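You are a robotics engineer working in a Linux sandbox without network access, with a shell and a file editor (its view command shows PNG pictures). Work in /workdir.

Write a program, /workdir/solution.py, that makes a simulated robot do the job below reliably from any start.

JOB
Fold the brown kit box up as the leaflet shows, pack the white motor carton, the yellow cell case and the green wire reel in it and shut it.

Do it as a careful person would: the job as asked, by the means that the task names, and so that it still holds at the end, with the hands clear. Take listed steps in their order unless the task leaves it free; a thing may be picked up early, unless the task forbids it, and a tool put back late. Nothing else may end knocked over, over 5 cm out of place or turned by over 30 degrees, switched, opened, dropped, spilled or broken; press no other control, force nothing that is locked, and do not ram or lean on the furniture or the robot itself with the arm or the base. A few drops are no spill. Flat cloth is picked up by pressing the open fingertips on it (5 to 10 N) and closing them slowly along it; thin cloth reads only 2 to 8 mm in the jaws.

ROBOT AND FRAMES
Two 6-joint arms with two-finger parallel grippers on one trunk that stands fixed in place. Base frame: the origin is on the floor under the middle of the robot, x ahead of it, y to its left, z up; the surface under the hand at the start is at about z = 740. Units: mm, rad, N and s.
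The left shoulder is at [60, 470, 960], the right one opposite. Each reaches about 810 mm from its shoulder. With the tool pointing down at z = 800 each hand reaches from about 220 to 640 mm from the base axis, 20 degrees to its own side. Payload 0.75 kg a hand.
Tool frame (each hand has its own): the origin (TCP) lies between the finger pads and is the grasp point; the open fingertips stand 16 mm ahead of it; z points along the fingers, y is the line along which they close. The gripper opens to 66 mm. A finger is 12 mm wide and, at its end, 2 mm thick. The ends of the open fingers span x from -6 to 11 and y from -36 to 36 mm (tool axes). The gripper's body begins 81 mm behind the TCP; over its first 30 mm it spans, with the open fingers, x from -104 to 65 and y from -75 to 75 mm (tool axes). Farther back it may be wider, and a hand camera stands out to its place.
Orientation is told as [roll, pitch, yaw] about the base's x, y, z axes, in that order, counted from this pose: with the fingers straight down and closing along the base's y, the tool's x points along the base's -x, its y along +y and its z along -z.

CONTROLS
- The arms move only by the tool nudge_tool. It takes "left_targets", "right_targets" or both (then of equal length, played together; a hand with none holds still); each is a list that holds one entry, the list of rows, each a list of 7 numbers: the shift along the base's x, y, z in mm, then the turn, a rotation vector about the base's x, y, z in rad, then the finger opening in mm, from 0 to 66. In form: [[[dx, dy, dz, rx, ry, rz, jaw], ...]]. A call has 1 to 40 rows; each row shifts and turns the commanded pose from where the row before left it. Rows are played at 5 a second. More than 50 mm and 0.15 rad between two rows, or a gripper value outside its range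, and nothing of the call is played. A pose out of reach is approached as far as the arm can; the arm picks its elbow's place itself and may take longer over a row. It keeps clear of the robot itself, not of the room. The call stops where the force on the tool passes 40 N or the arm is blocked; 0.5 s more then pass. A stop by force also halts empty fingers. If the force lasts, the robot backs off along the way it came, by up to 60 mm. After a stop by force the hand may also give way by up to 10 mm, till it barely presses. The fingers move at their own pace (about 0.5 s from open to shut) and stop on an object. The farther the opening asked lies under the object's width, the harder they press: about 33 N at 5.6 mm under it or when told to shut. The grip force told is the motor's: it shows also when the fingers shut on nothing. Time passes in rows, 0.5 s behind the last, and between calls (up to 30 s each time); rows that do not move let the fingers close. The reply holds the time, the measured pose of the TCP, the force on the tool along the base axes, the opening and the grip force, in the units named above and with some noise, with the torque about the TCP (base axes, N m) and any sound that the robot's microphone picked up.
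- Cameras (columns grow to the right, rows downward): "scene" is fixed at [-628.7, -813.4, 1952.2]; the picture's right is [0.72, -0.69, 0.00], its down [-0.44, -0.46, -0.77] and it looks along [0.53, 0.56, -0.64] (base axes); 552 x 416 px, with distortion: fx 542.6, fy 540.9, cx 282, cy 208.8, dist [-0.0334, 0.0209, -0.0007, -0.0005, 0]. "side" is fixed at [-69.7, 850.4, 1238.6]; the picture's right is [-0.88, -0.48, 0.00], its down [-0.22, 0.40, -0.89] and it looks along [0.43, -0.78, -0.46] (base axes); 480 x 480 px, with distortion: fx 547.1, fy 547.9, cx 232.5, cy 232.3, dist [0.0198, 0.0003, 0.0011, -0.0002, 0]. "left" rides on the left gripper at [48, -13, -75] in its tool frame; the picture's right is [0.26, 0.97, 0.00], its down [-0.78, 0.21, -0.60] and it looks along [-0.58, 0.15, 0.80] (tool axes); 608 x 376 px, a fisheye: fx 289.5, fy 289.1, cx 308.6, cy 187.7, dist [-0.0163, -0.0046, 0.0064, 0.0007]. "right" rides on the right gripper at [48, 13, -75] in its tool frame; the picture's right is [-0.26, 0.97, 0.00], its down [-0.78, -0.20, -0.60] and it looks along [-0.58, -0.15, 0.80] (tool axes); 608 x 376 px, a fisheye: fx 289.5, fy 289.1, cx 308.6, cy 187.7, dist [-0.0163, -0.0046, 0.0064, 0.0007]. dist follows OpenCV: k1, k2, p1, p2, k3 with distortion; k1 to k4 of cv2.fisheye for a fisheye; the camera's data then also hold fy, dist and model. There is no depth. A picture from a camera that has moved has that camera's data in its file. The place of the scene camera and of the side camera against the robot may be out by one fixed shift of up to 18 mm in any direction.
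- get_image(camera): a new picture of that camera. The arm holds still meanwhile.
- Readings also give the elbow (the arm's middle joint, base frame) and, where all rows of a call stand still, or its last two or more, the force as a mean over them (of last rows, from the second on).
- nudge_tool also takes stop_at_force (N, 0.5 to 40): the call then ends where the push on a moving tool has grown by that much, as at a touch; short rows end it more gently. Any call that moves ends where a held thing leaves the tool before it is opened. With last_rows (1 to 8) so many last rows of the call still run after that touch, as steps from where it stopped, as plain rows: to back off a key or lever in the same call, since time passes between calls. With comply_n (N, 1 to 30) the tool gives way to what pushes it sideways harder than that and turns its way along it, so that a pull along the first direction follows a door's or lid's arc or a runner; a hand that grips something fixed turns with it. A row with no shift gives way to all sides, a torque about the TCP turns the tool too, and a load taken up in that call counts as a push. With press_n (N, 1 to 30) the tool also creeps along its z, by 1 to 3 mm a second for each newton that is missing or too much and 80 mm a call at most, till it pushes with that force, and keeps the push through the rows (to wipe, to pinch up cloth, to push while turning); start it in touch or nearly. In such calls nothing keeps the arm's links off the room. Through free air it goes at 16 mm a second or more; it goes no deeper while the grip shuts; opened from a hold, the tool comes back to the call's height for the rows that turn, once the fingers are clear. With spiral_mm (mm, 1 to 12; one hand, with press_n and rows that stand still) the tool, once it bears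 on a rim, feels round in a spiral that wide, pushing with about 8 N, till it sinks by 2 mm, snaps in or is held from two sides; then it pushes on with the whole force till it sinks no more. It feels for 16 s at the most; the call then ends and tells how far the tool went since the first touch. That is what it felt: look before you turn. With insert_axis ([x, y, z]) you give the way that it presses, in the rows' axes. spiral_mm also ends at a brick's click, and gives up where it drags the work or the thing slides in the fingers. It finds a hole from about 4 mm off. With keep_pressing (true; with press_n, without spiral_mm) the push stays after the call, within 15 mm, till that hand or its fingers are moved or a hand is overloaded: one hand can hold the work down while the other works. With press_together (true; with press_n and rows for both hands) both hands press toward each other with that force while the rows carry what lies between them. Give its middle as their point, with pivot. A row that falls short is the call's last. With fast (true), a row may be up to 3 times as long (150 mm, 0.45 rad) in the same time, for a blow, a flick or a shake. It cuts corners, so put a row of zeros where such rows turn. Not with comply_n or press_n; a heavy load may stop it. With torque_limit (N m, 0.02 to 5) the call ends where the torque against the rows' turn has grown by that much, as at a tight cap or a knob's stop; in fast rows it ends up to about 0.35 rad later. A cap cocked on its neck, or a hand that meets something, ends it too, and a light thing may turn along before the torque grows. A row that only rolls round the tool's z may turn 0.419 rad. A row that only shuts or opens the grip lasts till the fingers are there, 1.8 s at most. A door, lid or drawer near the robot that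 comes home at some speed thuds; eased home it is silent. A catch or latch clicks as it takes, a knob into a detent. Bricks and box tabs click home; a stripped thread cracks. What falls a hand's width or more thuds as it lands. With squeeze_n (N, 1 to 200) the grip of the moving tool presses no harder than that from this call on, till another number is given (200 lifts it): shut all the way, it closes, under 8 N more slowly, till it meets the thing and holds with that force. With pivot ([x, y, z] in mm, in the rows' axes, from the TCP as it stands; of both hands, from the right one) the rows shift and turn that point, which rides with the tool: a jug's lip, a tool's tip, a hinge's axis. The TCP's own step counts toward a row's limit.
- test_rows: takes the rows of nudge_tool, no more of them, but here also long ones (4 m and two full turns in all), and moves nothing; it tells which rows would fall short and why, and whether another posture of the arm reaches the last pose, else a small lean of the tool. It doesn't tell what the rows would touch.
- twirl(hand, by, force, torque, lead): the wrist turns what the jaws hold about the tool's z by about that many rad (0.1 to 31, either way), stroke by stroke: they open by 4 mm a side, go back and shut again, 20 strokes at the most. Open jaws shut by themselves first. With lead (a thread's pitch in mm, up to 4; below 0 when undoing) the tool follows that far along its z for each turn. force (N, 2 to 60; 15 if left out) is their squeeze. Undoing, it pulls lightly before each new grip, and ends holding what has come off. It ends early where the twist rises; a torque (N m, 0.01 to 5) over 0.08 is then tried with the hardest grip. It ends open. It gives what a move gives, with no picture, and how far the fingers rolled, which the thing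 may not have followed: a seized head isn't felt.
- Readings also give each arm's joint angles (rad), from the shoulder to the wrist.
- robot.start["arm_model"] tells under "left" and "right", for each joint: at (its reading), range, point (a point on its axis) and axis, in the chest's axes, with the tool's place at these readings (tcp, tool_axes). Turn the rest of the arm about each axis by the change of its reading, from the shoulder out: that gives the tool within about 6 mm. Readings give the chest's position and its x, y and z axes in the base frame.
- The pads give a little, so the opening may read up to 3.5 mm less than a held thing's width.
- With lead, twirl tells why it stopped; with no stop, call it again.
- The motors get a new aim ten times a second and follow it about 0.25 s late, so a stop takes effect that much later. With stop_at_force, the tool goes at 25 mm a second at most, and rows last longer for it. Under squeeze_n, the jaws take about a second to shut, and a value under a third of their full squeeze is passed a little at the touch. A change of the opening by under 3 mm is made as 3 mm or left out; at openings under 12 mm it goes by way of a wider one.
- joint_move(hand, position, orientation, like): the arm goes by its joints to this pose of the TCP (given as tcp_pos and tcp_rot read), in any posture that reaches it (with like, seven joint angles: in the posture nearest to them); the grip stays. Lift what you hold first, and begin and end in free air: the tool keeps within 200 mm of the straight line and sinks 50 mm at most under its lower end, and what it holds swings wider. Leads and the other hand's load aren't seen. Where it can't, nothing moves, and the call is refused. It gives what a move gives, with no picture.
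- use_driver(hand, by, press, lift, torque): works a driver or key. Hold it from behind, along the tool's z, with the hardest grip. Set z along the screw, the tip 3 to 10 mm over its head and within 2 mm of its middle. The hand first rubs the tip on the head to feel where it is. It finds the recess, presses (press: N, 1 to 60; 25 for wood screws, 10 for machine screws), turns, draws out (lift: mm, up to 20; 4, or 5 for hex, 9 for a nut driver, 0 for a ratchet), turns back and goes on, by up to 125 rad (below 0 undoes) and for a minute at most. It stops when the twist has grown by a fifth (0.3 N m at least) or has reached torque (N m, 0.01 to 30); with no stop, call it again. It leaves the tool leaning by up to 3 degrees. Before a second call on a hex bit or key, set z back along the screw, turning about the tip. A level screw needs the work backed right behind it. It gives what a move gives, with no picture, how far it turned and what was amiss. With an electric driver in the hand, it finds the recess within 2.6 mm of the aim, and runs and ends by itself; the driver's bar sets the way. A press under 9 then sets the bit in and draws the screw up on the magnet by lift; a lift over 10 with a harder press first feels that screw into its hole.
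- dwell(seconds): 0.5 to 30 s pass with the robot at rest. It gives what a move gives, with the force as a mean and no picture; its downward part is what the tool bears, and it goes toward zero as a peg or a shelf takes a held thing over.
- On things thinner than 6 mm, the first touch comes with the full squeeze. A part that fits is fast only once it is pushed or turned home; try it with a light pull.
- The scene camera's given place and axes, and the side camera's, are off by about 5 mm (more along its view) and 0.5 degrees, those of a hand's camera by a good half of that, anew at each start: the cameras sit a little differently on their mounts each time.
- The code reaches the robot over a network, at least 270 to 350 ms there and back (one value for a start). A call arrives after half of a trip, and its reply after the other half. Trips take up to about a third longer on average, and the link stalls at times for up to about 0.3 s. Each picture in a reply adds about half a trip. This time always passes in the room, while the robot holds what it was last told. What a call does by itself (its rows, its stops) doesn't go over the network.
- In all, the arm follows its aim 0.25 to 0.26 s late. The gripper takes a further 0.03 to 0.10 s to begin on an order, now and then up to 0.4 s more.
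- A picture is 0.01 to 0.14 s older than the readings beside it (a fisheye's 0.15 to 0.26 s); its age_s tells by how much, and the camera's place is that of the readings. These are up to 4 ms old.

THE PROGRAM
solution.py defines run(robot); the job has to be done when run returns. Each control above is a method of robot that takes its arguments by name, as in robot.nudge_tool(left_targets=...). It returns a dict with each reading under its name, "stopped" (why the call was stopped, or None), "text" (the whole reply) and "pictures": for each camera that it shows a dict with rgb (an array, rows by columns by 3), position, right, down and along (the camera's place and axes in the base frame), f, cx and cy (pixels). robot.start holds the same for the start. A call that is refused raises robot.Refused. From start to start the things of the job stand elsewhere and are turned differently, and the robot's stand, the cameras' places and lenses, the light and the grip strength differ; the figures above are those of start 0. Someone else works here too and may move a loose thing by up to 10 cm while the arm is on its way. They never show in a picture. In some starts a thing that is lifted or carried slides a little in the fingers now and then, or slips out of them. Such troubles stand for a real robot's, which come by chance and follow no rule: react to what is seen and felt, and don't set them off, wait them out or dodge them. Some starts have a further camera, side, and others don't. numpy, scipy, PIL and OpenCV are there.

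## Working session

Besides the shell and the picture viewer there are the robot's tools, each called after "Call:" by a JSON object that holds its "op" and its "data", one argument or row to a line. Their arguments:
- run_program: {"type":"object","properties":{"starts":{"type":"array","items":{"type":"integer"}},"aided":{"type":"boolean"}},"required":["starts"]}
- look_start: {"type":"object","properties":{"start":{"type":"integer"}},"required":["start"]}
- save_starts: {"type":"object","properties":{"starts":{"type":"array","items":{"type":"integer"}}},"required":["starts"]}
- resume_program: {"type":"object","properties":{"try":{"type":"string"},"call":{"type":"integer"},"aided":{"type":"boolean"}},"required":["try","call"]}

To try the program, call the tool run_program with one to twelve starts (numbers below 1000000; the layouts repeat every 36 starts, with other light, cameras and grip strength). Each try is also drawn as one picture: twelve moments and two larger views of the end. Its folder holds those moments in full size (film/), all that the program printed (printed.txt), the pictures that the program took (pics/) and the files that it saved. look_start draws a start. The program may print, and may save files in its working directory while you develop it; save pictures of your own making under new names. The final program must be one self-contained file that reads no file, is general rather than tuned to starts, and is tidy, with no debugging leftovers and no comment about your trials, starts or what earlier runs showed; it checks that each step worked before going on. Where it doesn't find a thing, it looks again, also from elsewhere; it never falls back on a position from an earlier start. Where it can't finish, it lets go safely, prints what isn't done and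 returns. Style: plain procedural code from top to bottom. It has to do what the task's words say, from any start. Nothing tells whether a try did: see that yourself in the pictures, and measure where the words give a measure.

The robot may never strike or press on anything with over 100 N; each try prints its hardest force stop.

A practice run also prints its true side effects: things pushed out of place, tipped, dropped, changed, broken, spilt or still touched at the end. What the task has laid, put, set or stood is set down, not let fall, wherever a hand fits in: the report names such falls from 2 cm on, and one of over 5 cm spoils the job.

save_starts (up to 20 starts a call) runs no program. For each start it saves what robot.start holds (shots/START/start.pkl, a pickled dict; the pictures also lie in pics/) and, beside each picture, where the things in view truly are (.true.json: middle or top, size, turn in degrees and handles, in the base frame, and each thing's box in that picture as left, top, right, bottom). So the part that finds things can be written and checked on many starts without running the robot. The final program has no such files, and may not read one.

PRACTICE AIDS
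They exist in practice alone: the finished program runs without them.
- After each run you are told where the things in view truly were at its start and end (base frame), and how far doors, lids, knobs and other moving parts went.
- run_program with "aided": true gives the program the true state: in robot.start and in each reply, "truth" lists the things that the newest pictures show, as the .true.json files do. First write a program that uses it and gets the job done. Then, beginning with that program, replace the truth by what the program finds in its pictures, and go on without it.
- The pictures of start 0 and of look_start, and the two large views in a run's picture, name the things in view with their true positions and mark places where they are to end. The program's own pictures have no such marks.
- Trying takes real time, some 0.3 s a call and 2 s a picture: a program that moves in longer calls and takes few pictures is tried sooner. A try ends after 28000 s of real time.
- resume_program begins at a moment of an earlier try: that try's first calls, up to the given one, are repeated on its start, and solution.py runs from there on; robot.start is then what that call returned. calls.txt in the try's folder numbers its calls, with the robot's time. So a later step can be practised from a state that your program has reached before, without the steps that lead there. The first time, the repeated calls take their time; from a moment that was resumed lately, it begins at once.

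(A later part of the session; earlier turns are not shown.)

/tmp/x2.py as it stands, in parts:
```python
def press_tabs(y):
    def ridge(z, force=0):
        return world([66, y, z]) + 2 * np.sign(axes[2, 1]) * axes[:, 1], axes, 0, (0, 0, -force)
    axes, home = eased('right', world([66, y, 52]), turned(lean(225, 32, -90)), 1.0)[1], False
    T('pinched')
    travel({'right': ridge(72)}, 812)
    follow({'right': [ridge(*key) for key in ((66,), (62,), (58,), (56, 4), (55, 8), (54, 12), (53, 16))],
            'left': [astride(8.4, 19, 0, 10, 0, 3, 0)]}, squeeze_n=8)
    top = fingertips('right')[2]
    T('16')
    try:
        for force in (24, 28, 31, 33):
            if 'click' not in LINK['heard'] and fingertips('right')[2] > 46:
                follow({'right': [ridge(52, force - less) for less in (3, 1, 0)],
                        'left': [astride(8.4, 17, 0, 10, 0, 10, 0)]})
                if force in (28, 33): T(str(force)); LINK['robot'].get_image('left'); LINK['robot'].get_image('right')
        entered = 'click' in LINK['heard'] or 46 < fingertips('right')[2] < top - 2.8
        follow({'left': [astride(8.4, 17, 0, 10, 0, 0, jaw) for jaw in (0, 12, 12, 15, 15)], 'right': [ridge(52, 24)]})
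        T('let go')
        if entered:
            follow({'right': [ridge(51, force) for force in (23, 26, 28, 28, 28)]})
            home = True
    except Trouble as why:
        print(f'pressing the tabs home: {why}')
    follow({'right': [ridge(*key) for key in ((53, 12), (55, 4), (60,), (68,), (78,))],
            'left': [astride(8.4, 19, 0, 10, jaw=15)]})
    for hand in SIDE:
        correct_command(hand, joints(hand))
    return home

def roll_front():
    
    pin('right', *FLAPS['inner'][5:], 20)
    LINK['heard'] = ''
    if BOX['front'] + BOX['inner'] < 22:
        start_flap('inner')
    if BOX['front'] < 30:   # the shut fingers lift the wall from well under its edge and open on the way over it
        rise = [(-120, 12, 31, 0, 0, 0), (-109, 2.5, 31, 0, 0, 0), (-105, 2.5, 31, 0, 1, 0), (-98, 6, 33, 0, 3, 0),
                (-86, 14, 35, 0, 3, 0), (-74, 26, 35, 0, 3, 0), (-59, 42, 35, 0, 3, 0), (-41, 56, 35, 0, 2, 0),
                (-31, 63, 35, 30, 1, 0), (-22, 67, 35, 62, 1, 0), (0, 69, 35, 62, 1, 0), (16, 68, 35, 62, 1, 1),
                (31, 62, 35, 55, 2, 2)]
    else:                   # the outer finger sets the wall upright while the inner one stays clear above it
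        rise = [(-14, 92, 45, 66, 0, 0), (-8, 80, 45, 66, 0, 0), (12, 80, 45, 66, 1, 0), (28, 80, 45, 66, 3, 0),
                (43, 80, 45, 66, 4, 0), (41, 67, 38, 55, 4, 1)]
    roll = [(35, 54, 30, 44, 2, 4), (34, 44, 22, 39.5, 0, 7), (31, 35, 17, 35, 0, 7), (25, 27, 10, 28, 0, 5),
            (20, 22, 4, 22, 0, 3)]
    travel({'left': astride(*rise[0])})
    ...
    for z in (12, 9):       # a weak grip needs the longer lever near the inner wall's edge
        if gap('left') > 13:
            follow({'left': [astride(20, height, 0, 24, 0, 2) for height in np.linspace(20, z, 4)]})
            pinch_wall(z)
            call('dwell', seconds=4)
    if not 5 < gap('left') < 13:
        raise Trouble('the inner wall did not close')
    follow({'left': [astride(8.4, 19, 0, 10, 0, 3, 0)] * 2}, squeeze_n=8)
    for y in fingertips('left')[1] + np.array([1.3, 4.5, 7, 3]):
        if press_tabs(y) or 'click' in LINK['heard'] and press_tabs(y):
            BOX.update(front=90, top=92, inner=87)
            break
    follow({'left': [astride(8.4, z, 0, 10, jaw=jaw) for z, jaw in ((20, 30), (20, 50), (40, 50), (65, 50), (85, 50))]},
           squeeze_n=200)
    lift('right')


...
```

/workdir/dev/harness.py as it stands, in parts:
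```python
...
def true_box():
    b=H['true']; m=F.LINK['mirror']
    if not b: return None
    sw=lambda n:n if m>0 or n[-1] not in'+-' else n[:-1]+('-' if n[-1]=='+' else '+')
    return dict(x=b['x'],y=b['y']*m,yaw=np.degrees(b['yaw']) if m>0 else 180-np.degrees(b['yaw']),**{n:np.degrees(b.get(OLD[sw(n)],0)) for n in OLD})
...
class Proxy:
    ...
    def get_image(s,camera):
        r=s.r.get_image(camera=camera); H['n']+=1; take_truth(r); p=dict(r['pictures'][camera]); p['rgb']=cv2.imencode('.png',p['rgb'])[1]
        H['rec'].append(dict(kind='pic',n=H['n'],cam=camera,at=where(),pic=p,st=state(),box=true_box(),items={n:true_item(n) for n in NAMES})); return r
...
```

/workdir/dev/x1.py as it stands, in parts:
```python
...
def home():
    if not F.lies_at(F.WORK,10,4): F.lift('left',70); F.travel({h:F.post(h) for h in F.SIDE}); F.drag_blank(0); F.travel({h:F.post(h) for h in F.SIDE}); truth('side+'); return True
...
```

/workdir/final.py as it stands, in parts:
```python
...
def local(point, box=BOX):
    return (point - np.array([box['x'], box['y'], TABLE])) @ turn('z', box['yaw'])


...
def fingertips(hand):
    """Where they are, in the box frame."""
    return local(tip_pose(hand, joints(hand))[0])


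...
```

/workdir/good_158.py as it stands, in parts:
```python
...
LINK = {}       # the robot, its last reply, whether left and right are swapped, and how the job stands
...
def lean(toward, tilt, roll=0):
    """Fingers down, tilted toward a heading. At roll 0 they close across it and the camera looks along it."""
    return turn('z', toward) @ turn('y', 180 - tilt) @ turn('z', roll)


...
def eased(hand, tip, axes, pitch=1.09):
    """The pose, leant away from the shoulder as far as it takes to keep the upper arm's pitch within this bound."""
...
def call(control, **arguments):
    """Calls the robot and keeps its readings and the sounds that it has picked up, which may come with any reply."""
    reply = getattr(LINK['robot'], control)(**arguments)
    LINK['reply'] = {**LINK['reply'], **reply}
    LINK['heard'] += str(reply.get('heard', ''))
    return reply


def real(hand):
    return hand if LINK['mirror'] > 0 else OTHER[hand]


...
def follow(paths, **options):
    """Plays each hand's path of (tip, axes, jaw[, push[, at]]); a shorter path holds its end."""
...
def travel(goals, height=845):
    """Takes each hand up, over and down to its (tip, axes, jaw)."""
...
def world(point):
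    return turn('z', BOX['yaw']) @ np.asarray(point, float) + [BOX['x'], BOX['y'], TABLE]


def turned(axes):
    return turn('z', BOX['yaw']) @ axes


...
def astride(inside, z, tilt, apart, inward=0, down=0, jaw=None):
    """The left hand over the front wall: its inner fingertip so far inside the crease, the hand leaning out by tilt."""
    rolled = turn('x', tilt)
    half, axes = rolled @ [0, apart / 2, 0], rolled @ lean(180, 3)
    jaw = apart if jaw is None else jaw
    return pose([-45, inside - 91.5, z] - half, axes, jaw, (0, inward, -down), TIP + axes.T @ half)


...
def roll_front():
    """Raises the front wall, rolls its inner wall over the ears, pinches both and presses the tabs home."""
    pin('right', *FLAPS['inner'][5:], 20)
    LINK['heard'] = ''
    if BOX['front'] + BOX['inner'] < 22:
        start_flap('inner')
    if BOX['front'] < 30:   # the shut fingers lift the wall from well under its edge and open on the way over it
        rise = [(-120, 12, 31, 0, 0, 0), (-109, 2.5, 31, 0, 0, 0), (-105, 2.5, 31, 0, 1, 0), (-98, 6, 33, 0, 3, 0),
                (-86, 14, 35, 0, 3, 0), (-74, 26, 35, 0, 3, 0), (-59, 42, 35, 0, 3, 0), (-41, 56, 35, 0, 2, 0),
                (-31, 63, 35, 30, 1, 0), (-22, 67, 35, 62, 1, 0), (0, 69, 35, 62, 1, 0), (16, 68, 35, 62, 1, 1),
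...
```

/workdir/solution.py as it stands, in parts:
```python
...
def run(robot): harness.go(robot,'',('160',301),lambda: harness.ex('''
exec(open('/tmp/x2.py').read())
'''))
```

Call:
{"op": "resume_program", "data": {
  "try": "160_start148",
  "call": 301,
  "aided": true
}}

```text
start 148: the program ran to its end; ended at 709 s after 88 calls; force stops 1, the hardest at 40 N; side effects: none; picture: runs/161_start148/film.png
truly, at the start (base frame, mm): brown kit box middle [450.0, 220.0, 741.0], turned 176.0 degrees; white motor carton middle [589.0, 501.0, 755.0], turned 64.0 degrees; brown kit box inside top [450.0, 218.0, 743.0], turned 176.0 degrees; yellow cell case middle [436.0, -302.0, 751.0], turned 157.0 degrees; green wire reel middle [413.0, 469.0, 754.0], turned 18.0 degrees; brown kit box right lid wing middle [332.0, -3.0, 741.0], turned to 0.0 degrees (shut 90.0, open 0.0); brown kit box right back ear middle [331.0, 112.0, 741.0], turned to 0.0 degrees (shut 90.0, open 0.0); brown kit box lid middle [433.0, -7.0, 741.0], turned to 0.0 degrees (shut 90.0, open 0.0); brown kit box right front ear middle [348.0, 345.0, 741.0], turned to -0.0 degrees (shut 90.0, open 0.0); brown kit box inner wall middle [462.0, 391.0, 741.0], turned to 0.0 degrees (shut 90.0, open 0.0); brown kit box wall top middle [460.0, 363.0, 741.0], turned to -0.0 degrees (shut 90.0, open 0.0); brown kit box back wall middle [441.0, 104.0, 741.0], turned to -0.0 degrees (shut 90.0, open 0.0); brown kit box lid flap middle [425.0, -113.0, 741.0], turned to 0.0 degrees (shut 90.0, open 0.0); brown kit box front wall middle [458.0, 336.0, 741.0], turned to -0.0 degrees (shut 90.0, open 0.0); brown kit box right side middle [339.0, 228.0, 741.0], turned to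 0.0 degrees (shut 90.0, open 0.0); brown kit box left lid wing middle [534.0, -18.0, 741.0], turned to 0.0 degrees (shut 90.0, open 0.0)
truly, at the end (base frame, mm): brown kit box middle [446.0, 48.0, 742.0], turned -178.0 degrees; white motor carton middle [589.0, 501.0, 755.0], turned 64.0 degrees; brown kit box inside top [446.0, 46.0, 743.0], turned -178.0 degrees; yellow cell case middle [438.0, -385.0, 751.0], turned -179.0 degrees; green wire reel middle [406.0, 495.0, 754.0], turned 18.0 degrees; brown kit box lid flap middle [461.0, -285.0, 742.0], turned to 0.2 degrees (shut 90.0, open 0.0); brown kit box wall top middle [442.0, 137.0, 790.0], turned to 93.2 degrees (shut 90.0, open 0.0); brown kit box lid middle [456.0, -179.0, 741.0], turned to 0.1 degrees (shut 90.0, open 0.0); brown kit box right lid wing middle [355.0, -187.0, 742.0], turned to 0.2 degrees (shut 90.0, open 0.0); brown kit box front wall middle [442.0, 140.0, 766.0], turned to 89.4 degrees (shut 90.0, open 0.0); brown kit box right front ear middle [386.0, 134.0, 765.0], turned to 89.6 degrees (shut 90.0, open 0.0); brown kit box inner wall middle [443.0, 133.0, 766.0], turned to 86.0 degrees (shut 90.0, open 0.0); brown kit box left front ear middle [499.0, 139.0, 765.0], turned to 89.6 degrees (shut 90.0, open 0.0); brown kit box left lid wing middle [557.0, -178.0, 742.0], turned to 0.2 degrees (shut 90.0, open 0.0); brown kit box right back ear middle [392.0, -44.0, 765.0], turned to 87.5 degrees (shut 90.0, open 0.0); brown kit box back wall middle [451.0, -68.0, 742.0], turned to -0.1 degrees (shut 90.0, open 0.0)
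truly, parts that move: brown kit box right lid wing turns from 90 (shut) to 0 (open) degrees: 0 at the start, 0 to 0.2 on the way, 0.2 at the end; brown kit box right back ear turns from 90 (shut) to 0 (open) degrees: 0 at the start, -73.7 to 153.8 on the way, 87.5 at the end; brown kit box lid turns from 90 (shut) to 0 (open) degrees: 0 at the start, -0.3 to 1.7 on the way, 0.1 at the end; brown kit box right front ear turns from 90 (shut) to 0 (open) degrees: -0 at the start, -73.7 to 154 on the way, 89.6 at the end; brown kit box inner wall turns from 90 (shut) to 0 (open) degrees: 0 at the start, 0 to 135.3 on the way, 86 at the end; brown kit box wall top turns from 90 (shut) to 0 (open) degrees: -0 at the start, -0.1 to 95 on the way, 93.2 at the end; brown kit box back wall turns from 90 (shut) to 0 (open) degrees: -0 at the start, -2.1 to 1.6 on the way, -0.1 at the end; brown kit box lid flap turns from 90 (shut) to 0 (open) degrees: 0 at the start, 0 to 0.3 on the way, 0.2 at the end
pressing the tabs home: stopped in row 1 (right hand): the force on the tool passed its limit at 40 N (the readings are from after the stop); the commanded pose is now the measured one
```

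```bash
cd /workdir; grep -v " go " runs/161_start148/log.txt | cut -c1-250 | tail -60
```

```text
test says every row is in reach
305 pin:928 r [0.9 26.1 1.3] d[0.9 1.1 -1.7] r[0.3 0.9 0.9] F[-4 -3 22] g0.0  
308 GLANCE left moved [-0.5 0.5 0.0] err [-1.0 0.6 -0.6]
312 start_flap:948 l [1.3 -161.2 2.7] d[1.3 0.8 -0.8] r[0.4 -0.4 0.3] F[4 -12 2] g64.0  
314 start_flap:953 l [1.3 -159.6 17.5] d[1.3 -3.3 -3.8] r[0.5 -0.8 0.8] F[6 -21 13] g50.3  
316 start_flap:959 l [-2.3 -171.3 31.4] d[-2.3 0.2 -0.2] r[0.4 0.5 0.0] F[-6 6 -4] g65.8  
320 <module>:2 l [-44.1 -76.3 37.9] d[0.9 -0.6 -3.0] r[-0.3 -0.0 -0.4] F[2 -3 5] g41.5  
322 <module>:2 l [-44.7 -73.7 30.9] d[0.3 8.8 9.7] r[1.3 0.9 -0.2] F[10 -5 12] g30.8  
324 pinch_wall:1040 l [-43.9 -79.9 24.6] d[1.1 8.2 4.6] r[1.3 0.8 -0.8] F[-10 14 0] g14.3  
326 <module>:2 r [-0.1 24.8 81.2] d[0.4 -0.7 3.2] r[-0.8 0.4 -0.5] F[-2 -2 -3] g0.0  
328 <module>:2 l [-45.5 -86.3 23.7] d[-0.5 1.8 4.7] r[0.8 0.6 -0.4] F[-5 6 13] g10.3  
   T pinched [447.3 47.3 181.9] 91 51 124 90 90
333 <module>:2 l [-46.2 -87.8 22.4] d[-1.2 0.3 3.4] r[0.7 0.8 -0.3] F[-1 3 10] g8.6 | r [65.4 -85.1 52.8] d[0.6 1.1 -1.3] r[-0.2 -0.3 -0.4] F[-4 -7 18] g0.0  
   T 16 [447.3 47.9 181.9] 90 60 120 90 90
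336 <module>:2 l [-45.6 -88.7 18.4] d[-0.6 -0.6 1.4] r[0.4 0.6 -0.2] F[4 -3 13] g9.1 | r [65.0 -82.5 49.1] d[0.2 3.6 -4.0] r[0.2 -0.9 -1.0] F[6 14 24] g0.0  
338 <module>:2 l [-44.3 -88.4 16.2] d[0.7 -0.3 -0.8] r[0.3 0.4 -0.4] F[-0 0 3] g8.9 | r [65.4 -80.3 42.8] d[0.6 5.9 -10.2] r[0.9 -1.2 -1.2] F[-2 -5 1] g0.0 stopped in row 1 (right hand): the force on the tool passed its limit at 40 N (the reading 
340 <module>:2 l [-45.3 -89.2 17.2] d[-0.3 -1.1 -1.8] r[-0.1 -0.1 0.1] F[9 -7 2] g13.7 | r [65.3 -85.8 80.6] d[0.5 0.4 1.6] r[0.0 -0.1 0.2] F[1 2 -5] g0.0  
   T pinched [447.1 51.3 181.9] 90 60 112 90 90
345 <module>:2 l [-46.1 -89.4 17.2] d[-1.1 -1.3 -1.8] r[-0.0 -0.1 0.2] F[0 -1 2] g8.5 | r [66.6 -79.6 42.8] d[1.8 3.3 -11.3] r[0.5 -0.9 -0.6] F[2 6 19] g0.0  
   T 16 [448.6 49.2 182.3] 90 61 119 90 90
348 <module>:2 l [-46.6 -86.7 17.2] d[-1.6 1.4 0.2] r[0.5 0.2 0.2] F[0 0 2] g16.3 | r [65.8 -79.1 41.3] d[1.0 3.8 -11.8] r[0.6 -1.3 -1.0] F[4 9 27] g0.0  
351 <module>:2 l [-45.3 -87.9 18.5] d[-0.3 0.2 -0.5] r[0.1 -0.2 0.2] F[-3 4 -4] g14.5 | r [62.8 -81.8 75.0] d[-2.0 1.2 -4.1] r[0.3 -0.0 -0.2] F[0 0 -4] g0.0  
   T pinched [449.1 49.5 182.7] 90 57 114 90 90
356 <module>:2 l [-45.1 -88.1 16.9] d[-0.1 0.0 -2.1] r[-0.1 -0.4 0.2] F[4 -3 3] g8.6 | r [65.6 -75.2 41.8] d[0.8 5.3 -12.2] r[0.8 -0.9 -0.8] F[0 6 15] g0.0  
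   T 16 [449.0 47.6 183.0] 90 60 120 90 90
359 <module>:2 l [-46.5 -85.4 16.7] d[-1.5 2.7 -0.3] r[0.3 0.1 0.1] F[6 -4 4] g14.3 | r [65.7 -74.8 40.6] d[0.9 5.6 -12.4] r[0.7 -1.3 -1.1] F[1 6 25] g0.0  
362 <module>:2 l [-46.4 -86.0 20.4] d[-1.4 2.1 1.4] r[0.2 0.1 0.1] F[-6 6 -5] g13.9 | r [66.7 -78.2 75.4] d[1.9 2.3 -3.7] r[0.3 0.2 0.1] F[0 2 -5] g0.0  
   T pinched [449.2 47.5 182.9] 90 57 114 90 90
367 <module>:2 l [-44.0 -89.8 16.9] d[1.0 -1.7 -2.1] r[-0.2 -0.3 0.2] F[-2 2 1] g8.5 | r [67.3 -84.2 52.6] d[2.5 0.3 -1.4] r[-0.0 -0.4 -0.3] F[6 10 17] g0.0  
   T 16 [447.3 49.1 183.4] 90 61 119 90 90
370 <module>:2 l [-44.7 -90.6 14.5] d[0.3 -2.5 -2.5] r[-0.2 -0.3 0.3] F[5 -6 10] g8.8 | r [66.9 -83.8 49.9] d[2.1 0.6 -3.2] r[-0.3 -1.0 -0.8] F[1 0 27] g0.0  ['heard: click, click']
372 <module>:2 l [-48.9 -86.9 18.9] d[-3.9 1.2 1.9] r[0.4 0.4 0.2] F[-5 4 -4] g15.1 | r [66.8 -84.0 50.0] d[2.0 0.5 -3.1] r[-0.3 -0.9 -0.8] F[1 0 28] g0.0  
375 <module>:2 r [66.7 -83.7 48.5] d[1.9 0.8 -3.5] r[0.3 -1.2 -0.9] F[5 10 33] g0.0  
377 <module>:2 l [-50.1 -87.1 22.7] d[-5.1 1.0 3.7] r[0.5 0.6 0.2] F[-6 6 -5] g15.1 | r [67.6 -84.5 76.2] d[2.8 -0.1 -2.9] r[-0.0 -0.1 0.4] F[1 2 -5] g0.0  
379 <module>:2 l [-45.9 -89.6 86.0] d[-0.9 -1.5 1.0] r[0.2 -0.0 -0.2] F[0 -1 -5] g50.3  
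381 <module>:2 r [67.2 -84.5 136.2] d[2.4 -0.0 -2.9] r[-0.1 -0.0 0.2] F[1 1 -5] g0.0  
389 LOOK ('front',) [446.0 48.3 182.5] err [-2.1 -3.7 -0.7] front=91/89 top=99/93 inner=90/86
wall 279 t 707.8
```

```bash
cd /workdir; for d in runs/*; do [ -f $d/log.txt ] && grep -q "press_tabs" $d/log.txt && echo -n "$(basename $d) "; done; echo; cat > dev/tabs2.py <<'E'
import sys,glob,re
def nums(s): return [float(v) for v in s.split()]
for pat in sys.argv[1:]:
  for d in sorted(glob.glob('/workdir/runs/'+pat)):
    try: L=open(d+'/log.txt').read().split('\n')
    except Exception: continue
    out=[]; cur=None; first=None
    for l in L:
        w=l.split()
        if len(w)>2 and w[1].startswith('press_tabs') and '| r' in l:
            m=re.findall(r'([lr]) \[([^]]*)\] d\[([^]]*)\] r\[[^]]*\] F\[([^]]*)\] g([\d.]+)',l); (_,lp,ld,lf,lg),(_,rp,rd,rf,rg)=m
            first=first or w[1]
            if w[1]==first: cur=[]; out.append(cur)
            cur.append((nums(lp),nums(rp),nums(rf),'click' in l,'stopped' in l))
        elif len(w)>2 and w[1]=='LOOK' and "('front',)" in l: out.append('|'+re.search(r'front=\S+',l).group(0)[6:])
    s=''
    for c in out:
        if isinstance(c,str): s+=' '+c; continue
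        a=c[0]; b=c[:-1] or c; zmin=min(x[1][2] for x in b)
        res='CLICK%.0f'%[x[2][2] for x in c if x[3]][0] if any(x[3] for x in c) else 'slip' if zmin<46 else 'sank' if zmin<a[1][2]-2.8 else 'stop' if any(x[4] for x in c) else 'hold'
        s+=f" {a[1][1]-a[0][1]:+.1f}({a[1][1]+91.5:+.0f},{a[1][2]:.0f}){res}"
    if s: print(d.split('/')[-1].replace('_start','/'),s)
E
python dev/tabs2.py '1[2-6]?_*' | cut -c1-330
```

```text
095_start0 095_start10 095_start3 095_start4 095_start6 095_start7 095_start8 098_start9 099_start13 099_start14 099_start15 099_start16 099_start17 099_start18 099_start19 099_start47 099_start5 101_start16 101_start19 101_start20 101_start21 101_start22 101_start23 101_start24 101_start25 101_start26 101_start47 102_start16 106_start16 106_start22 106_start27 106_start28 106_start29 106_start30 106_start31 106_start33 106_start34 106_start35 113_start0 113_start1 113_start10 113_start11 113_start12 113_start3 113_start6 113_start7 113_start8 113_start9 120_start13 120_start14 120_start15 120_start16 120_start17 120_start18 120_start19 120_start20 120_start21 120_start22 128_start0 128_start16 128_start21 128_start26 128_start3 128_start33 128_start5 128_start8 129_start0 129_start12 129_start19 129_start24 129_start30 129_start33 129_start35 129_start7 132_start1 132_start12 132_start17 132_start24 132_start33 132_start35 132_start9 139_start28 140_start14 140_start17 140_start2 140_start20 140_start28 140_start33 140_start35 140_start5 142_start74 142_start76 142_start79 142_start80 154_start118 160_start140 160_start148 
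120/13  +1.2(+5,54)sank |92/89
120/14  +1.6(+5,55)CLICK35 |92/89
120/15  +1.5(+4,54)CLICK32 |91/89
120/16  +2.6(+4,55)slip -2.1(+1,54)CLICK32 |92/89
120/17  +2.0(+5,54)CLICK32 |91/89
120/18  +1.1(+4,52)CLICK33 |92/89
120/19  +0.8(+4,55)CLICK32 |91/89
120/20  +1.8(+6,54)CLICK32 |90/89
120/21  +0.3(+5,55)sank |90/89
120/22  +4.7(+6,52)CLICK33 |91/89
128/0  +1.0(+3,54)CLICK34 |92/89
128/16  +2.5(+4,55)CLICK32 |92/89
128/21  +1.3(+5,55)CLICK34 |90/89
128/26  +2.3(+4,54)sank -3.5(+1,52)stop -4.0(-2,52)stop +4.7(+9,52)hold |91/89
128/3  +1.4(+4,53)CLICK32 |91/89
128/33  +1.5(+4,54)CLICK36 |89/89
128/5  +1.3(+3,56)stop -2.9(-1,55)CLICK37 |91/89
128/8  +2.1(+4,54)CLICK33 |91/89
129/0  +3.2(+6,54)slip +0.6(+2,55)CLICK4 +1.6(+3,51)hold |92/89
129/12  +2.1(+5,51)CLICK31 |91/89
129/19  +1.8(+6,54)CLICK33 |91/89
129/24  +3.8(+6,54)CLICK32 |91/90
129/30  +2.4(+4,54)sank -1.8(+1,50)hold -5.5(-2,50)hold +4.0(+8,51)stop |91/89
129/33  -0.7(-1,56)CLICK1 -3.0(+1,52)hold |90/89
129/35  +1.1(+4,53)CLICK30 |90/89
129/7  +3.2(+5,52)CLICK32 |91/89
132/1  +1.8(+4,54)CLICK34 |92/89
132/12  +0.3(+3,52)CLICK33 |91/89
132/17  +1.7(+6,54)CLICK32 |92/89
132/24  +2.1(+6,54)CLICK34 |92/89
132/28  |1/4 |2/4 |6/4 |3/5 |6/4 |4/5
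132/33  +0.7(+3,54)sank |90/89
132/35  +1.5(+5,52)sank |90/89
132/9  +2.5(+4,54)CLICK33 |89/89
139/28  +0.3(+4,54)sank |92/89
140/14  +1.7(+5,55)CLICK33 |91/89
140/17  +1.3(+6,54)CLICK32 |91/89
140/2  +2.9(+7,55)CLICK34 |91/89
140/20  +2.1(+6,54)hold +3.2(+5,52)stop -2.1(+1,51)stop +8.6(+11,47)slip |90/89
140/28  +2.2(+5,53)CLICK32 |92/89
140/33  +1.6(+6,54)CLICK33 |90/89
140/35  +1.4(+4,52)CLICK30 |90/89
140/5  +0.8(+5,54)stop -0.4(+2,52)hold -5.6(-0,52)hold +8.5(+13,44)slip |91/89
142/74  +1.8(+5,54)CLICK32 |91/89
142/76  +2.0(+5,53)CLICK32 |91/89
142/79  +1.0(+3,54)CLICK33 |91/89
142/80  +0.1(+4,54)CLICK32 |91/89
154/118  +2.6(+4,53)CLICK32 |91/89
160/140  +2.7(+5,54)slip +0.5(+1,54)stop -4.5(-3,55)stop +4.8(+8,53)stop |50/52 +3.1(+4,55)stop -4.1(-2,55)stop -6.9(-5,52)hold +2.3(+3,52)hold |48/52 +1.0(+4,54)stop -2.1(+0,54)hold -6.7(-4,52)hold +3.0(+5,53)hold |51/52 +0.5(+2,55)stop -5.6(-2,54)hold -5.1(-7,53)hold +1.9(+3,56)sank |49/52 +0.7(+4,54)hold -2.2(+2,52)stop -5.9(
160/148  +0.8(+3,53)hold -3.8(-2,52)hold -3.8(-7,51)hold +5.1(+4,52)hold |49/52 +2.8(+3,53)stop -5.9(-3,51)hold -6.0(-6,52)stop +2.0(+2,53)hold |47/52 +1.7(+3,53)hold -0.4(-0,53)hold -4.7(-3,50)hold +3.3(+3,51)hold |50/52 +0.7(+2,52)hold -4.8(-4,51)hold -4.6(-6,52)stop +7.6(+3,51)hold |51/52 +1.1(+5,53)hold +1.8(+3,52)hold -3.4(
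161/148  |91/89
```

```bash
cd /workdir; python - <<'E'
s=open('/tmp/x2.py').read()
s=s.replace("if force in (28, 33): T(str(force)); LINK['robot'].get_image('left'); LINK['robot'].get_image('right')","if force in (31,): T(str(force))")
s=s.replace("    T('pinched')\n","").replace("        T('let go')\n","")
s=s.replace("for y in fingertips('left')[1] + np.array([1.3, 4.5, 7, 3]):","for y in (-1, 0.5, 2, 3.5, 5, 6.5):\n        y += fingertips('left')[1]")
s='''def T(tag):
    LINK['robot'].get_image('scene'); t=true_box(); log('   T',tag,f1([t['x'],t['y'],t['yaw']%360]),' '.join(f'{t[n]:.1f}' for n in ('front','top','inner','side+','side-','front ear+','front ear-')), 'rtip in true box', f1(local(fingertips('right'),t)), 'ltip', f1(local(fingertips('left'),t)))
'''+s
open('/tmp/x2.py','w').write(s)
E
grep -n "y in\|y +=" /tmp/x2.py
```

```text
8:    follow({'right': [ridge(*key) for key in ((66,), (62,), (58,), (56, 4), (55, 8), (54, 12), (53, 16))],
25:    follow({'right': [ridge(*key) for key in ((53, 12), (55, 4), (60,), (68,), (78,))],
49:    follow({'left': [astride(*key) for key in between(rise + roll, 3)]}, squeeze_n=200)
60:    for y in (-1, 0.5, 2, 3.5, 5, 6.5):
61:        y += fingertips('left')[1]
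```

Call:
{"op": "resume_program", "data": {
  "try": "160_start148",
  "call": 301,
  "aided": true
}}

```text
start 148: the program ran to its end; ended at 763 s after 134 calls; force stops 0; side effects: none; picture: runs/162_start148/film.png
truly, at the start (base frame, mm): brown kit box middle [450.0, 220.0, 741.0], turned 176.0 degrees; white motor carton middle [589.0, 501.0, 755.0], turned 64.0 degrees; brown kit box inside top [450.0, 218.0, 743.0], turned 176.0 degrees; yellow cell case middle [436.0, -302.0, 751.0], turned 157.0 degrees; green wire reel middle [413.0, 469.0, 754.0], turned 18.0 degrees; brown kit box right lid wing middle [332.0, -3.0, 741.0], turned to 0.0 degrees (shut 90.0, open 0.0); brown kit box right back ear middle [331.0, 112.0, 741.0], turned to 0.0 degrees (shut 90.0, open 0.0); brown kit box lid middle [433.0, -7.0, 741.0], turned to 0.0 degrees (shut 90.0, open 0.0); brown kit box right front ear middle [348.0, 345.0, 741.0], turned to -0.0 degrees (shut 90.0, open 0.0); brown kit box inner wall middle [462.0, 391.0, 741.0], turned to 0.0 degrees (shut 90.0, open 0.0); brown kit box wall top middle [460.0, 363.0, 741.0], turned to -0.0 degrees (shut 90.0, open 0.0); brown kit box back wall middle [441.0, 104.0, 741.0], turned to -0.0 degrees (shut 90.0, open 0.0); brown kit box lid flap middle [425.0, -113.0, 741.0], turned to 0.0 degrees (shut 90.0, open 0.0); brown kit box front wall middle [458.0, 336.0, 741.0], turned to -0.0 degrees (shut 90.0, open 0.0); brown kit box right side middle [339.0, 228.0, 741.0], turned to 0.0 degrees (shut 90.0, open 0.0); brown kit box left lid wing middle [534.0, -18.0, 741.0], turned to 0.0 degrees (shut 90.0, open 0.0)
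truly, at the end (base frame, mm): brown kit box middle [445.0, 47.0, 742.0], turned -176.0 degrees; white motor carton middle [589.0, 501.0, 755.0], turned 64.0 degrees; brown kit box inside top [445.0, 45.0, 743.0], turned -176.0 degrees; yellow cell case middle [438.0, -385.0, 751.0], turned -179.0 degrees; green wire reel middle [406.0, 495.0, 754.0], turned 18.0 degrees; brown kit box wall top middle [438.0, 168.0, 784.0], turned to 40.8 degrees (shut 90.0, open 0.0); brown kit box inner wall middle [439.0, 144.0, 790.0], turned to 79.9 degrees (shut 90.0, open 0.0); brown kit box lid flap middle [466.0, -286.0, 742.0], turned to 0.2 degrees (shut 90.0, open 0.0); brown kit box right lid wing middle [358.0, -189.0, 742.0], turned to 0.1 degrees (shut 90.0, open 0.0); brown kit box front wall middle [439.0, 154.0, 761.0], turned to 52.3 degrees (shut 90.0, open 0.0); brown kit box lid middle [459.0, -180.0, 741.0], turned to 0.0 degrees (shut 90.0, open 0.0); brown kit box right front ear middle [383.0, 132.0, 765.0], turned to 88.6 degrees (shut 90.0, open 0.0); brown kit box left front ear middle [496.0, 139.0, 765.0], turned to 88.6 degrees (shut 90.0, open 0.0); brown kit box left lid wing middle [560.0, -177.0, 742.0], turned to 0.2 degrees (shut 90.0, open 0.0); brown kit box right back ear middle [392.0, -46.0, 765.0], turned to 87.2 degrees (shut 90.0, open 0.0); brown kit box back wall middle [452.0, -69.0, 742.0], turned to -0.0 degrees (shut 90.0, open 0.0)
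truly, parts that move: brown kit box right lid wing turns from 90 (shut) to 0 (open) degrees: 0 at the start, 0 to 0.1 on the way, 0.1 at the end; brown kit box right back ear turns from 90 (shut) to 0 (open) degrees: 0 at the start, 0 to 87.8 on the way, 87.2 at the end; brown kit box lid turns from 90 (shut) to 0 (open) degrees: 0 at the start, -0.6 to 0.4 on the way, 0 at the end; brown kit box right front ear turns from 90 (shut) to 0 (open) degrees: -0 at the start, -0 to 93.8 on the way, 88.6 at the end; brown kit box inner wall turns from 90 (shut) to 0 (open) degrees: 0 at the start, 0 to 138.4 on the way, 79.9 at the end; brown kit box wall top turns from 90 (shut) to 0 (open) degrees: -0 at the start, -0 to 71.5 on the way, 40.8 at the end; brown kit box back wall turns from 90 (shut) to 0 (open) degrees: -0 at the start, -1.5 to 0.5 on the way, -0 at the end; brown kit box lid flap turns from 90 (shut) to 0 (open) degrees: 0 at the start, 0 to 0.3 on the way, 0.2 at the end
```

```bash
cd /workdir; grep -v " go " runs/162_start148/log.txt | sed 's/r\[[^]]*\]//g' | cut -c1-200 | tail -n +7
```

```text
320 <module>:2 l [-45.1 -76.3 37.6] d[-0.1 -0.6 -3.4]  F[6 -6 5] g43.9  
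322 <module>:2 l [-45.3 -73.7 31.2] d[-0.3 8.8 9.9]  F[10 -5 12] g32.8  
324 pinch_wall:1040 l [-45.1 -79.5 28.9] d[-0.1 8.6 8.9]  F[-7 10 1] g16.1  
326 <module>:2 r [0.8 25.6 79.0] d[1.7 0.5 1.0]  F[-1 -1 -4] g0.0  
328 <module>:2 l [-46.9 -82.4 13.0] d[-1.9 1.1 1.0]  F[3 -3 6] g24.5  
330 pinch_wall:1040 l [-49.2 -86.3 12.5] d[-4.2 1.8 0.5]  F[-5 4 -3] g15.2  
333 <module>:2 l [-44.9 -92.1 11.6] d[0.1 -4.0 -7.4]  F[-5 4 -5] g8.6  
337 <module>:2 l [-45.3 -90.7 14.5] d[-0.3 -2.6 -4.5]  F[-4 4 -5] g8.6 | r [67.0 -93.3 54.0] d[2.2 1.0 -0.1]  F[3 6 18] g0.0  
   T 16 [448.9 50.5 182.7] 90.5 59.8 119.6 91.8 91.8 90.0 90.0 rtip in true box [388.3 125.5 -686.0] ltip [500.4 117.6 -725.5]
340 <module>:2 l [-46.8 -92.8 11.6] d[-1.8 -4.7 -5.4]  F[-3 2 6] g8.6 | r [65.5 -93.1 52.9] d[0.7 1.2 -0.2]  F[6 13 24] g0.0  
342 <module>:2 l [-46.8 -92.7 10.5] d[-1.8 -4.6 -6.5]  F[-2 2 6] g8.8 | r [65.5 -93.2 51.5] d[0.7 1.1 -1.6]  F[-3 -6 30] g0.0  
344 <module>:2 l [-46.5 -92.9 10.0] d[-1.5 -4.8 -7.0]  F[-3 2 7] g8.8 | r [65.4 -93.6 51.3] d[0.6 0.7 -1.8]  F[2 6 35] g0.0  
   T 31 [450.2 51.5 183.0] 90.0 70.0 110.1 91.8 91.8 89.6 89.6 rtip in true box [391.9 124.5 -688.7] ltip [503.7 118.0 -730.0]
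347 <module>:2 l [-46.5 -92.9 10.0] d[-1.5 -4.8 -7.0]  F[-2 1 8] g8.8 | r [65.3 -93.5 51.8] d[0.5 0.8 -1.3]  F[3 9 38] g0.0  
349 <module>:2 l [-49.5 -89.9 17.2] d[-4.5 -1.8 0.2]  F[-3 3 -3] g15.0 | r [65.5 -93.6 51.2] d[0.7 0.7 -1.8]  F[-4 -7 22] g0.0  
351 <module>:2 l [-49.8 -90.2 20.7] d[-4.8 -2.1 1.7]  F[2 -3 -5] g14.4 | r [63.0 -96.9 85.9] d[-1.8 -2.6 6.8]  F[-4 -9 -4] g0.0  
355 <module>:2 l [-49.3 -89.5 18.8] d[-4.3 -1.4 -0.2]  F[7 -7 7] g8.4 | r [63.0 -88.1 51.7] d[-1.8 2.8 -2.4]  F[0 1 16] g0.0  
   T 16 [450.4 49.0 183.0] 90.5 60.4 119.1 91.8 91.8 90.0 90.0 rtip in true box [394.1 116.5 -688.3] ltip [506.3 111.9 -721.2]
358 <module>:2 l [-49.6 -89.6 17.0] d[-4.6 -1.5 -0.0]  F[-6 2 19] g8.6 | r [62.9 -88.4 51.6] d[-1.9 2.5 -1.5]  F[-0 -2 26] g0.0  
360 <module>:2 l [-49.7 -89.5 16.5] d[-4.7 -1.4 -0.5]  F[-4 3 18] g8.6 | r [63.1 -88.8 51.7] d[-1.7 2.1 -1.3]  F[-0 3 29] g0.0  
362 <module>:2 l [-49.7 -89.5 16.5] d[-4.7 -1.4 -0.5]  F[-4 2 18] g8.6 | r [62.8 -88.7 51.8] d[-2.0 2.2 -1.3]  F[4 11 31] g0.0  
   T 31 [450.3 48.7 182.9] 89.9 70.9 109.2 91.8 91.8 89.6 89.6 rtip in true box [394.0 117.5 -688.2] ltip [506.4 112.6 -723.5]
365 <module>:2 l [-49.7 -89.5 16.2] d[-4.7 -1.4 -0.8]  F[-4 1 16] g8.6 | r [63.2 -88.3 50.7] d[-1.6 2.6 -2.3]  F[2 6 34] g0.0  
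367 <module>:2 l [-49.4 -87.8 19.5] d[-4.4 0.3 2.5]  F[-10 8 -4] g14.6 | r [63.6 -89.3 52.1] d[-1.2 1.6 -1.0]  F[-4 -7 22] g0.0  
369 <module>:2 l [-47.6 -89.4 19.9] d[-2.6 -1.3 0.9]  F[-3 2 0] g15.4 | r [62.2 -89.9 81.9] d[-2.6 1.0 2.8]  F[1 1 -5] g0.0  
373 <module>:2 l [-47.6 -90.0 18.8] d[-2.6 -1.9 -0.2]  F[10 -8 7] g8.4 | r [63.3 -86.9 52.4] d[-1.5 1.7 -1.7]  F[0 2 18] g0.0  
   T 16 [450.2 49.5 183.0] 90.4 62.1 117.5 91.7 91.7 89.9 89.9 rtip in true box [393.4 116.4 -687.6] ltip [504.3 113.7 -721.2]
376 <module>:2 l [-48.4 -89.3 18.9] d[-3.4 -1.2 1.9]  F[2 0 16] g8.6 | r [63.7 -86.4 51.2] d[-1.1 2.2 -1.9]  F[3 9 27] g0.0  
378 <module>:2 l [-47.8 -89.7 18.3] d[-2.8 -1.6 1.3]  F[-1 -1 16] g8.6 | r [62.8 -86.1 51.3] d[-2.0 2.5 -1.7]  F[0 1 30] g0.0  
380 <module>:2 l [-48.2 -89.5 18.3] d[-3.2 -1.4 1.3]  F[-1 -0 16] g8.6 | r [62.9 -86.6 51.5] d[-1.9 2.0 -1.6]  F[-5 -5 37] g0.0  
   T 31 [450.2 49.1 182.8] 89.9 71.1 109.0 91.7 91.7 89.6 89.6 rtip in true box [393.4 116.8 -688.5] ltip [504.5 114.3 -721.7]
383 <module>:2 l [-48.2 -89.5 18.3] d[-3.2 -1.4 1.3]  F[-0 -1 16] g8.6 | r [63.0 -86.9 51.5] d[-1.8 1.7 -1.6]  F[-1 0 38] g0.0  
385 <module>:2 l [-48.0 -88.9 18.3] d[-3.0 -0.8 1.3]  F[1 -1 -5] g14.6 | r [63.4 -86.7 51.9] d[-1.4 2.0 -1.2]  F[3 8 21] g0.0  
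387 <module>:2 l [-47.7 -87.9 21.0] d[-2.7 0.2 2.0]  F[-5 4 -0] g15.4 | r [63.2 -85.7 79.6] d[-1.6 2.9 0.5]  F[1 1 -5] g0.0  
391 <module>:2 l [-47.3 -89.0 19.9] d[-2.3 -0.9 0.9]  F[-4 3 10] g8.4 | r [66.0 -84.5 53.4] d[1.2 1.1 -0.7]  F[4 9 16] g0.0  
   T 16 [449.7 48.0 183.0] 90.4 62.2 117.4 91.7 91.7 89.9 89.9 rtip in true box [390.1 112.3 -686.6] ltip [503.4 110.9 -720.1]
394 <module>:2 l [-47.4 -88.8 18.6] d[-2.4 -0.7 1.6]  F[-6 4 17] g8.6 | r [64.7 -83.4 52.1] d[-0.1 2.2 -1.0]  F[0 2 25] g0.0  
396 <module>:2 l [-47.4 -88.6 18.6] d[-2.4 -0.5 1.6]  F[-5 4 17] g8.6 | r [65.9 -83.7 50.8] d[1.1 1.9 -2.3]  F[5 11 31] g0.0  
398 <module>:2 l [-46.9 -89.1 18.1] d[-1.9 -1.0 1.1]  F[-4 3 16] g8.6 | r [65.2 -82.9 50.8] d[0.4 2.7 -2.3]  F[5 12 33] g0.0  
   T 31 [449.5 47.7 182.9] 89.9 70.9 109.2 91.7 91.7 89.6 89.6 rtip in true box [390.5 111.1 -689.2] ltip [502.7 111.6 -721.9]
401 <module>:2 l [-47.5 -89.2 18.1] d[-2.5 -1.1 1.1]  F[-4 3 15] g8.6 | r [64.9 -83.6 51.1] d[0.1 2.0 -2.0]  F[3 8 38] g0.0  
403 <module>:2 l [-50.7 -86.8 24.3] d[-5.7 1.3 7.3]  F[3 -3 -2] g14.9 | r [65.2 -83.5 51.5] d[0.4 2.1 -1.6]  F[3 8 22] g0.0  
405 <module>:2 l [-50.2 -85.6 25.4] d[-5.2 2.5 6.4]  F[-5 4 0] g15.2 | r [62.3 -85.4 79.9] d[-2.5 0.2 0.9]  F[1 2 -5] g0.0  
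409 <module>:2 l [-48.7 -87.8 20.4] d[-3.7 0.3 1.4]  F[4 -4 5] g8.5 | r [65.9 -76.5 41.2] d[1.1 5.3 -12.9]  F[4 7 14] g0.0  
   T 16 [447.8 46.6 183.0] 90.5 60.2 119.2 91.8 91.7 90.0 90.0 rtip in true box [387.9 102.8 -698.8] ltip [503.0 108.1 -719.6]
412 <module>:2 l [-48.9 -85.4 18.9] d[-3.9 2.7 1.9]  F[0 -2 5] g13.3 | r [64.9 -76.5 40.5] d[0.1 5.3 -12.6]  F[7 16 25] g0.0  
414 <module>:2 l [-47.7 -87.0 21.8] d[-2.7 1.1 2.8]  F[-11 8 -4] g14.6 | r [62.8 -83.3 85.1] d[-2.0 -1.6 6.0]  F[-3 -7 -3] g0.0  
418 <module>:2 l [-46.0 -88.7 19.9] d[-1.0 -0.6 0.9]  F[-4 3 10] g8.4 | r [67.4 -76.2 40.9] d[2.6 5.5 -13.1]  F[3 7 10] g0.0  
   T 16 [445.1 47.9 183.3] 90.5 59.4 120.0 91.8 91.8 90.0 90.0 rtip in true box [384.2 102.0 -699.1] ltip [498.2 108.0 -720.1]
421 <module>:2 l [-45.9 -87.5 18.3] d[-0.9 0.6 1.3]  F[5 -3 3] g16.3 | r [67.6 -75.6 39.3] d[2.8 6.1 -13.8]  F[-2 -2 22] g0.0  
423 <module>:2 l [-46.5 -87.5 21.3] d[-1.5 0.6 2.3]  F[-9 8 -4] g14.6 | r [65.6 -81.2 82.7] d[0.8 0.6 3.6]  F[-2 -3 -4] g0.0  
425 <module>:2 l [-45.5 -89.5 84.9] d[-0.5 -1.4 -0.1]  F[-1 -0 -4] g49.8  
427 <module>:2 r [62.8 -79.8 139.6] d[-2.0 2.0 0.6]  F[1 2 -4] g0.0  
435 LOOK ('front',) [445.2 47.2 183.5] err [-2.2 -3.1 -0.6] front=49/52 top=64/41 inner=55/80
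wall 103 t 761.3
```

```bash
cd /workdir; cat > /tmp/mk.py <<'E'
import sys
s=open('/workdir/good_158.py').read()
a=s.index('def roll_front'); b=s.index("    for y in fingertips('left')[1] + np.array([1.3")
r=s[a:b].replace('"""Raises the front wall, rolls its inner wall over the ears, pinches both and presses the tabs home."""','')
head='''def T(tag):
    r=LINK['robot'].get_image('scene'); t=true_box(); log('   T',tag,f1([t['x'],t['y'],t['yaw']%360]),' '.join(f'{t[n]:.1f}' for n in ('front','top','inner')), 'grip', r[real('left')+'_gripper_force'], 'heard', LINK['heard'], r.get('heard'))
def ridge(z, force=0):
    return world([66, Y, z]) + 2 * np.sign(AX[2, 1]) * AX[:, 1], AX, 0, (0, 0, -force)
'''
tail='''
roll_front()
Y=fingertips('left')[1]+1.3
AX=eased('right', world([66, Y, 52]), turned(lean(225, 32, -90)), 1.0)[1]
T('pinched')
travel({'right': ridge(72)}, 812)
follow({'right': [ridge(*key) for key in ((66,), (62,), (58,), (56, 4), (55, 8), (54, 12), (53, 16))], 'left': [astride(8.4, 19, 0, 10, 0, 3, 0)]}, squeeze_n=8)
T('16')
'''
open('/tmp/x2.py','w').write(head+r+tail+open('/tmp/body.py').read())
E
cat > /tmp/body.py <<'E'
follow({'right': [ridge(52, f) for f in (21,23,24)], 'left': [astride(8.4, 17, 0, 10, 0, 3, 0)]}); T('r24 l3')
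call('dwell',seconds=5); T('dwell')
for p in (10,15,20,25):
    follow({'right': [ridge(52, 24)]*2, 'left': [astride(8.4, 17, 0, 10, 0, p-2, 0),astride(8.4, 17, 0, 10, 0, p, 0)]}); T('r24 l%d'%p)
    if fingertips('left')[2]<6 or 'click' in LINK['heard']: break
follow({'right': [ridge(52, 24)]*4, 'left': [astride(8.4, 17, 0, 10, 0, 0, j) for j in (0,12,12,12)]}); T('jaw12')
follow({'right': [ridge(52, 24)]*4, 'left': [astride(8.4, 17, 0, 10, 0, 3, j) for j in (0,0,0,0)]}); T('jaw0')
E
python /tmp/mk.py
```

```text
(no output)
```

Call:
{"op": "resume_program", "data": {
  "try": "160_start148",
  "call": 301,
  "aided": true
}}

```text
start 148: the program crashed; ended at 646 s after 30 calls; force stops 0; side effects: kit box front is still touched; kit box inner is still touched; picture: runs/163_start148/film.png
truly, at the start (base frame, mm): brown kit box middle [450.0, 220.0, 741.0], turned 176.0 degrees; white motor carton middle [589.0, 501.0, 755.0], turned 64.0 degrees; brown kit box inside top [450.0, 218.0, 743.0], turned 176.0 degrees; yellow cell case middle [436.0, -302.0, 751.0], turned 157.0 degrees; green wire reel middle [413.0, 469.0, 754.0], turned 18.0 degrees; brown kit box right lid wing middle [332.0, -3.0, 741.0], turned to 0.0 degrees (shut 90.0, open 0.0); brown kit box right back ear middle [331.0, 112.0, 741.0], turned to 0.0 degrees (shut 90.0, open 0.0); brown kit box lid middle [433.0, -7.0, 741.0], turned to 0.0 degrees (shut 90.0, open 0.0); brown kit box right front ear middle [348.0, 345.0, 741.0], turned to -0.0 degrees (shut 90.0, open 0.0); brown kit box inner wall middle [462.0, 391.0, 741.0], turned to 0.0 degrees (shut 90.0, open 0.0); brown kit box wall top middle [460.0, 363.0, 741.0], turned to -0.0 degrees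 (shut 90.0, open 0.0); brown kit box back wall middle [441.0, 104.0, 741.0], turned to -0.0 degrees (shut 90.0, open 0.0); brown kit box lid flap middle [425.0, -113.0, 741.0], turned to 0.0 degrees (shut 90.0, open 0.0); brown kit box front wall middle [458.0, 336.0, 741.0], turned to -0.0 degrees (shut 90.0, open 0.0); brown kit box right side middle [339.0, 228.0, 741.0], turned to 0.0 degrees (shut 90.0, open 0.0); brown kit box left lid wing middle [534.0, -18.0, 741.0], turned to 0.0 degrees (shut 90.0, open 0.0)
truly, at the end (base frame, mm): brown kit box middle [451.0, 49.0, 741.0], turned -177.0 degrees; white motor carton middle [589.0, 501.0, 755.0], turned 64.0 degrees; brown kit box inside top [451.0, 48.0, 743.0], turned -177.0 degrees; yellow cell case middle [438.0, -385.0, 751.0], turned -179.0 degrees; green wire reel middle [406.0, 495.0, 754.0], turned 18.0 degrees; brown kit box left front ear middle [503.0, 140.0, 765.0], turned to 90.0 degrees (shut 90.0, open 0.0); brown kit box inner wall middle [447.0, 134.0, 770.0], turned to 123.1 degrees (shut 90.0, open 0.0); brown kit box front wall middle [447.0, 141.0, 766.0], turned to 90.6 degrees (shut 90.0, open 0.0); brown kit box wall top middle [447.0, 137.0, 793.0], turned to 53.1 degrees (shut 90.0, open 0.0); brown kit box right back ear middle [397.0, -42.0, 765.0], turned to 87.7 degrees (shut 90.0, open 0.0); brown kit box right front ear middle [391.0, 135.0, 765.0], turned to 90.0 degrees (shut 90.0, open 0.0); brown kit box left side middle [537.0, 53.0, 766.0], turned to 91.9 degrees (shut 90.0, open 0.0); brown kit box right side middle [365.0, 46.0, 766.0], turned to 91.9 degrees (shut 90.0, open 0.0); brown kit box left back ear middle [513.0, -37.0, 765.0], turned to 88.3 degrees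 (shut 90.0, open 0.0); brown kit box back wall middle [456.0, -67.0, 742.0], turned to -0.0 degrees (shut 90.0, open 0.0); brown kit box lid middle [461.0, -178.0, 742.0], turned to -0.0 degrees (shut 90.0, open 0.0)
truly, parts that move: brown kit box right lid wing turns from 90 (shut) to 0 (open) degrees: 0 at the start, 0 to 0.1 on the way, 0.1 at the end; brown kit box right back ear turns from 90 (shut) to 0 (open) degrees: 0 at the start, 0 to 87.8 on the way, 87.7 at the end; brown kit box lid turns from 90 (shut) to 0 (open) degrees: 0 at the start, -0.3 to 0 on the way, -0 at the end; brown kit box right front ear turns from 90 (shut) to 0 (open) degrees: -0 at the start, -0 to 90.2 on the way, 90 at the end; brown kit box inner wall turns from 90 (shut) to 0 (open) degrees: 0 at the start, 0 to 140.5 on the way, 123.1 at the end; brown kit box wall top turns from 90 (shut) to 0 (open) degrees: -0 at the start, -0 to 53.1 on the way, 53.1 at the end; brown kit box back wall turns from 90 (shut) to 0 (open) degrees: -0 at the start, -0 to 0.3 on the way, -0 at the end; brown kit box lid flap turns from 90 (shut) to 0 (open) degrees: 0 at the start, 0 to 0.3 on the way, 0.3 at the end
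Traceback (most recent call last):
  File "solution.py", line 4, in run
    def run(robot): harness.go(robot,'',('160',301),lambda: harness.ex('''
                    ~~~~~~~~~~^^^^^^^^^^^^^^^^^^^^^^^^^^^^^^^^^^^^^^^^^^^^
  File "/workdir/dev/harness.py", line 100, in go
    checkpoint(); then()
                  ~~~~^^
  File "solution.py", line 4, in <lambda>
    def run(robot): harness.go(robot,'',('160',301),lambda: harness.ex('''
                                                            ~~~~~~~~~~^^^^
  File "/workdir/dev/harness.py", line 108, in ex
    def ex(code): F.__dict__.update(T=T,H=H,log=log,checkpoint=checkpoint,f1=f1,true_box=true_box); exec(compile(code,'final.py','exec'),F.__dict__)
                                                                                                    ~~~~^^^^^^^^^^^^^^^^^^^^^^^^^^^^^^^^^^^^^^^^^^^^
  File "final.py", line 2, in <module>
  File "<string>", line 38, in <module>
  File "<string>", line 2, in T
KeyError: 'left_gripper_force'
```

```bash
cd /workdir; grep -v " go " $(ls -d runs/* | tail -1)/log.txt | sed 's/r\[[^]]*\]//g' | cut -c1-200 | tail -n +7
```

```text
320 <module>:2 l [-45.4 -76.3 38.4] d[-0.4 -0.6 -2.5]  F[8 -6 5] g41.9  
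322 <module>:2 l [-44.8 -77.2 24.9] d[0.2 5.3 3.6]  F[1 0 2] g22.4 stopped in row 11 (left hand): the held thing left the tool; the commanded pose is now the 
324 <module>:2 l [-44.9 -81.0 19.9] d[0.1 1.5 -1.4]  F[-1 4 4] g22.4 | r [-3.2 25.6 1.7] d[-2.8 0.2 -1.3]  F[10 12 25] g0.0  
326 pinch_wall:1040 l [-44.6 -85.4 18.8] d[0.4 2.7 -1.2]  F[-4 6 -2] g15.5  
328 <module>:2 r [0.8 25.9 76.1] d[1.2 0.5 -1.9]  F[-6 -5 -4] g0.0  
330 <module>:2 l [-47.7 -88.5 19.1] d[-2.7 -0.4 0.1]  F[-8 5 12] g10.2  
Traceback (most recent call last):
  File "/workdir/dev/harness.py", line 100, in go
    checkpoint(); then()
                  ~~~~^^
  File "solution.py", line 4, in <lambda>
    def run(robot): harness.go(robot,'',('160',301),lambda: harness.ex('''
                                                            ~~~~~~~~~~^^^^
  File "/workdir/dev/harness.py", line 108, in ex
    def ex(code): F.__dict__.update(T=T,H=H,log=log,checkpoint=checkpoint,f1=f1,true_box=true_box); exec(compile(code,'final.py','exec'),F.__dict__)
                                                                                                    ~~~~^^^^^^^^^^^^^^^^^^^^^^^^^^^^^^^^^^^^^^^^^^^^
  File "final.py", line 2, in <module>
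  File "<string>", line 38, in <module>
  File "<string>", line 2, in T
KeyError: 'left_gripper_force'

wall 35 t 645.5
```

```bash
cd /workdir; sed -i "s/r\[real('left')+'_gripper_force'\]/LINK['reply'].get(real('left')+'_gripper_force')/" /tmp/mk.py; python /tmp/mk.py
```

```text
(no output)
```

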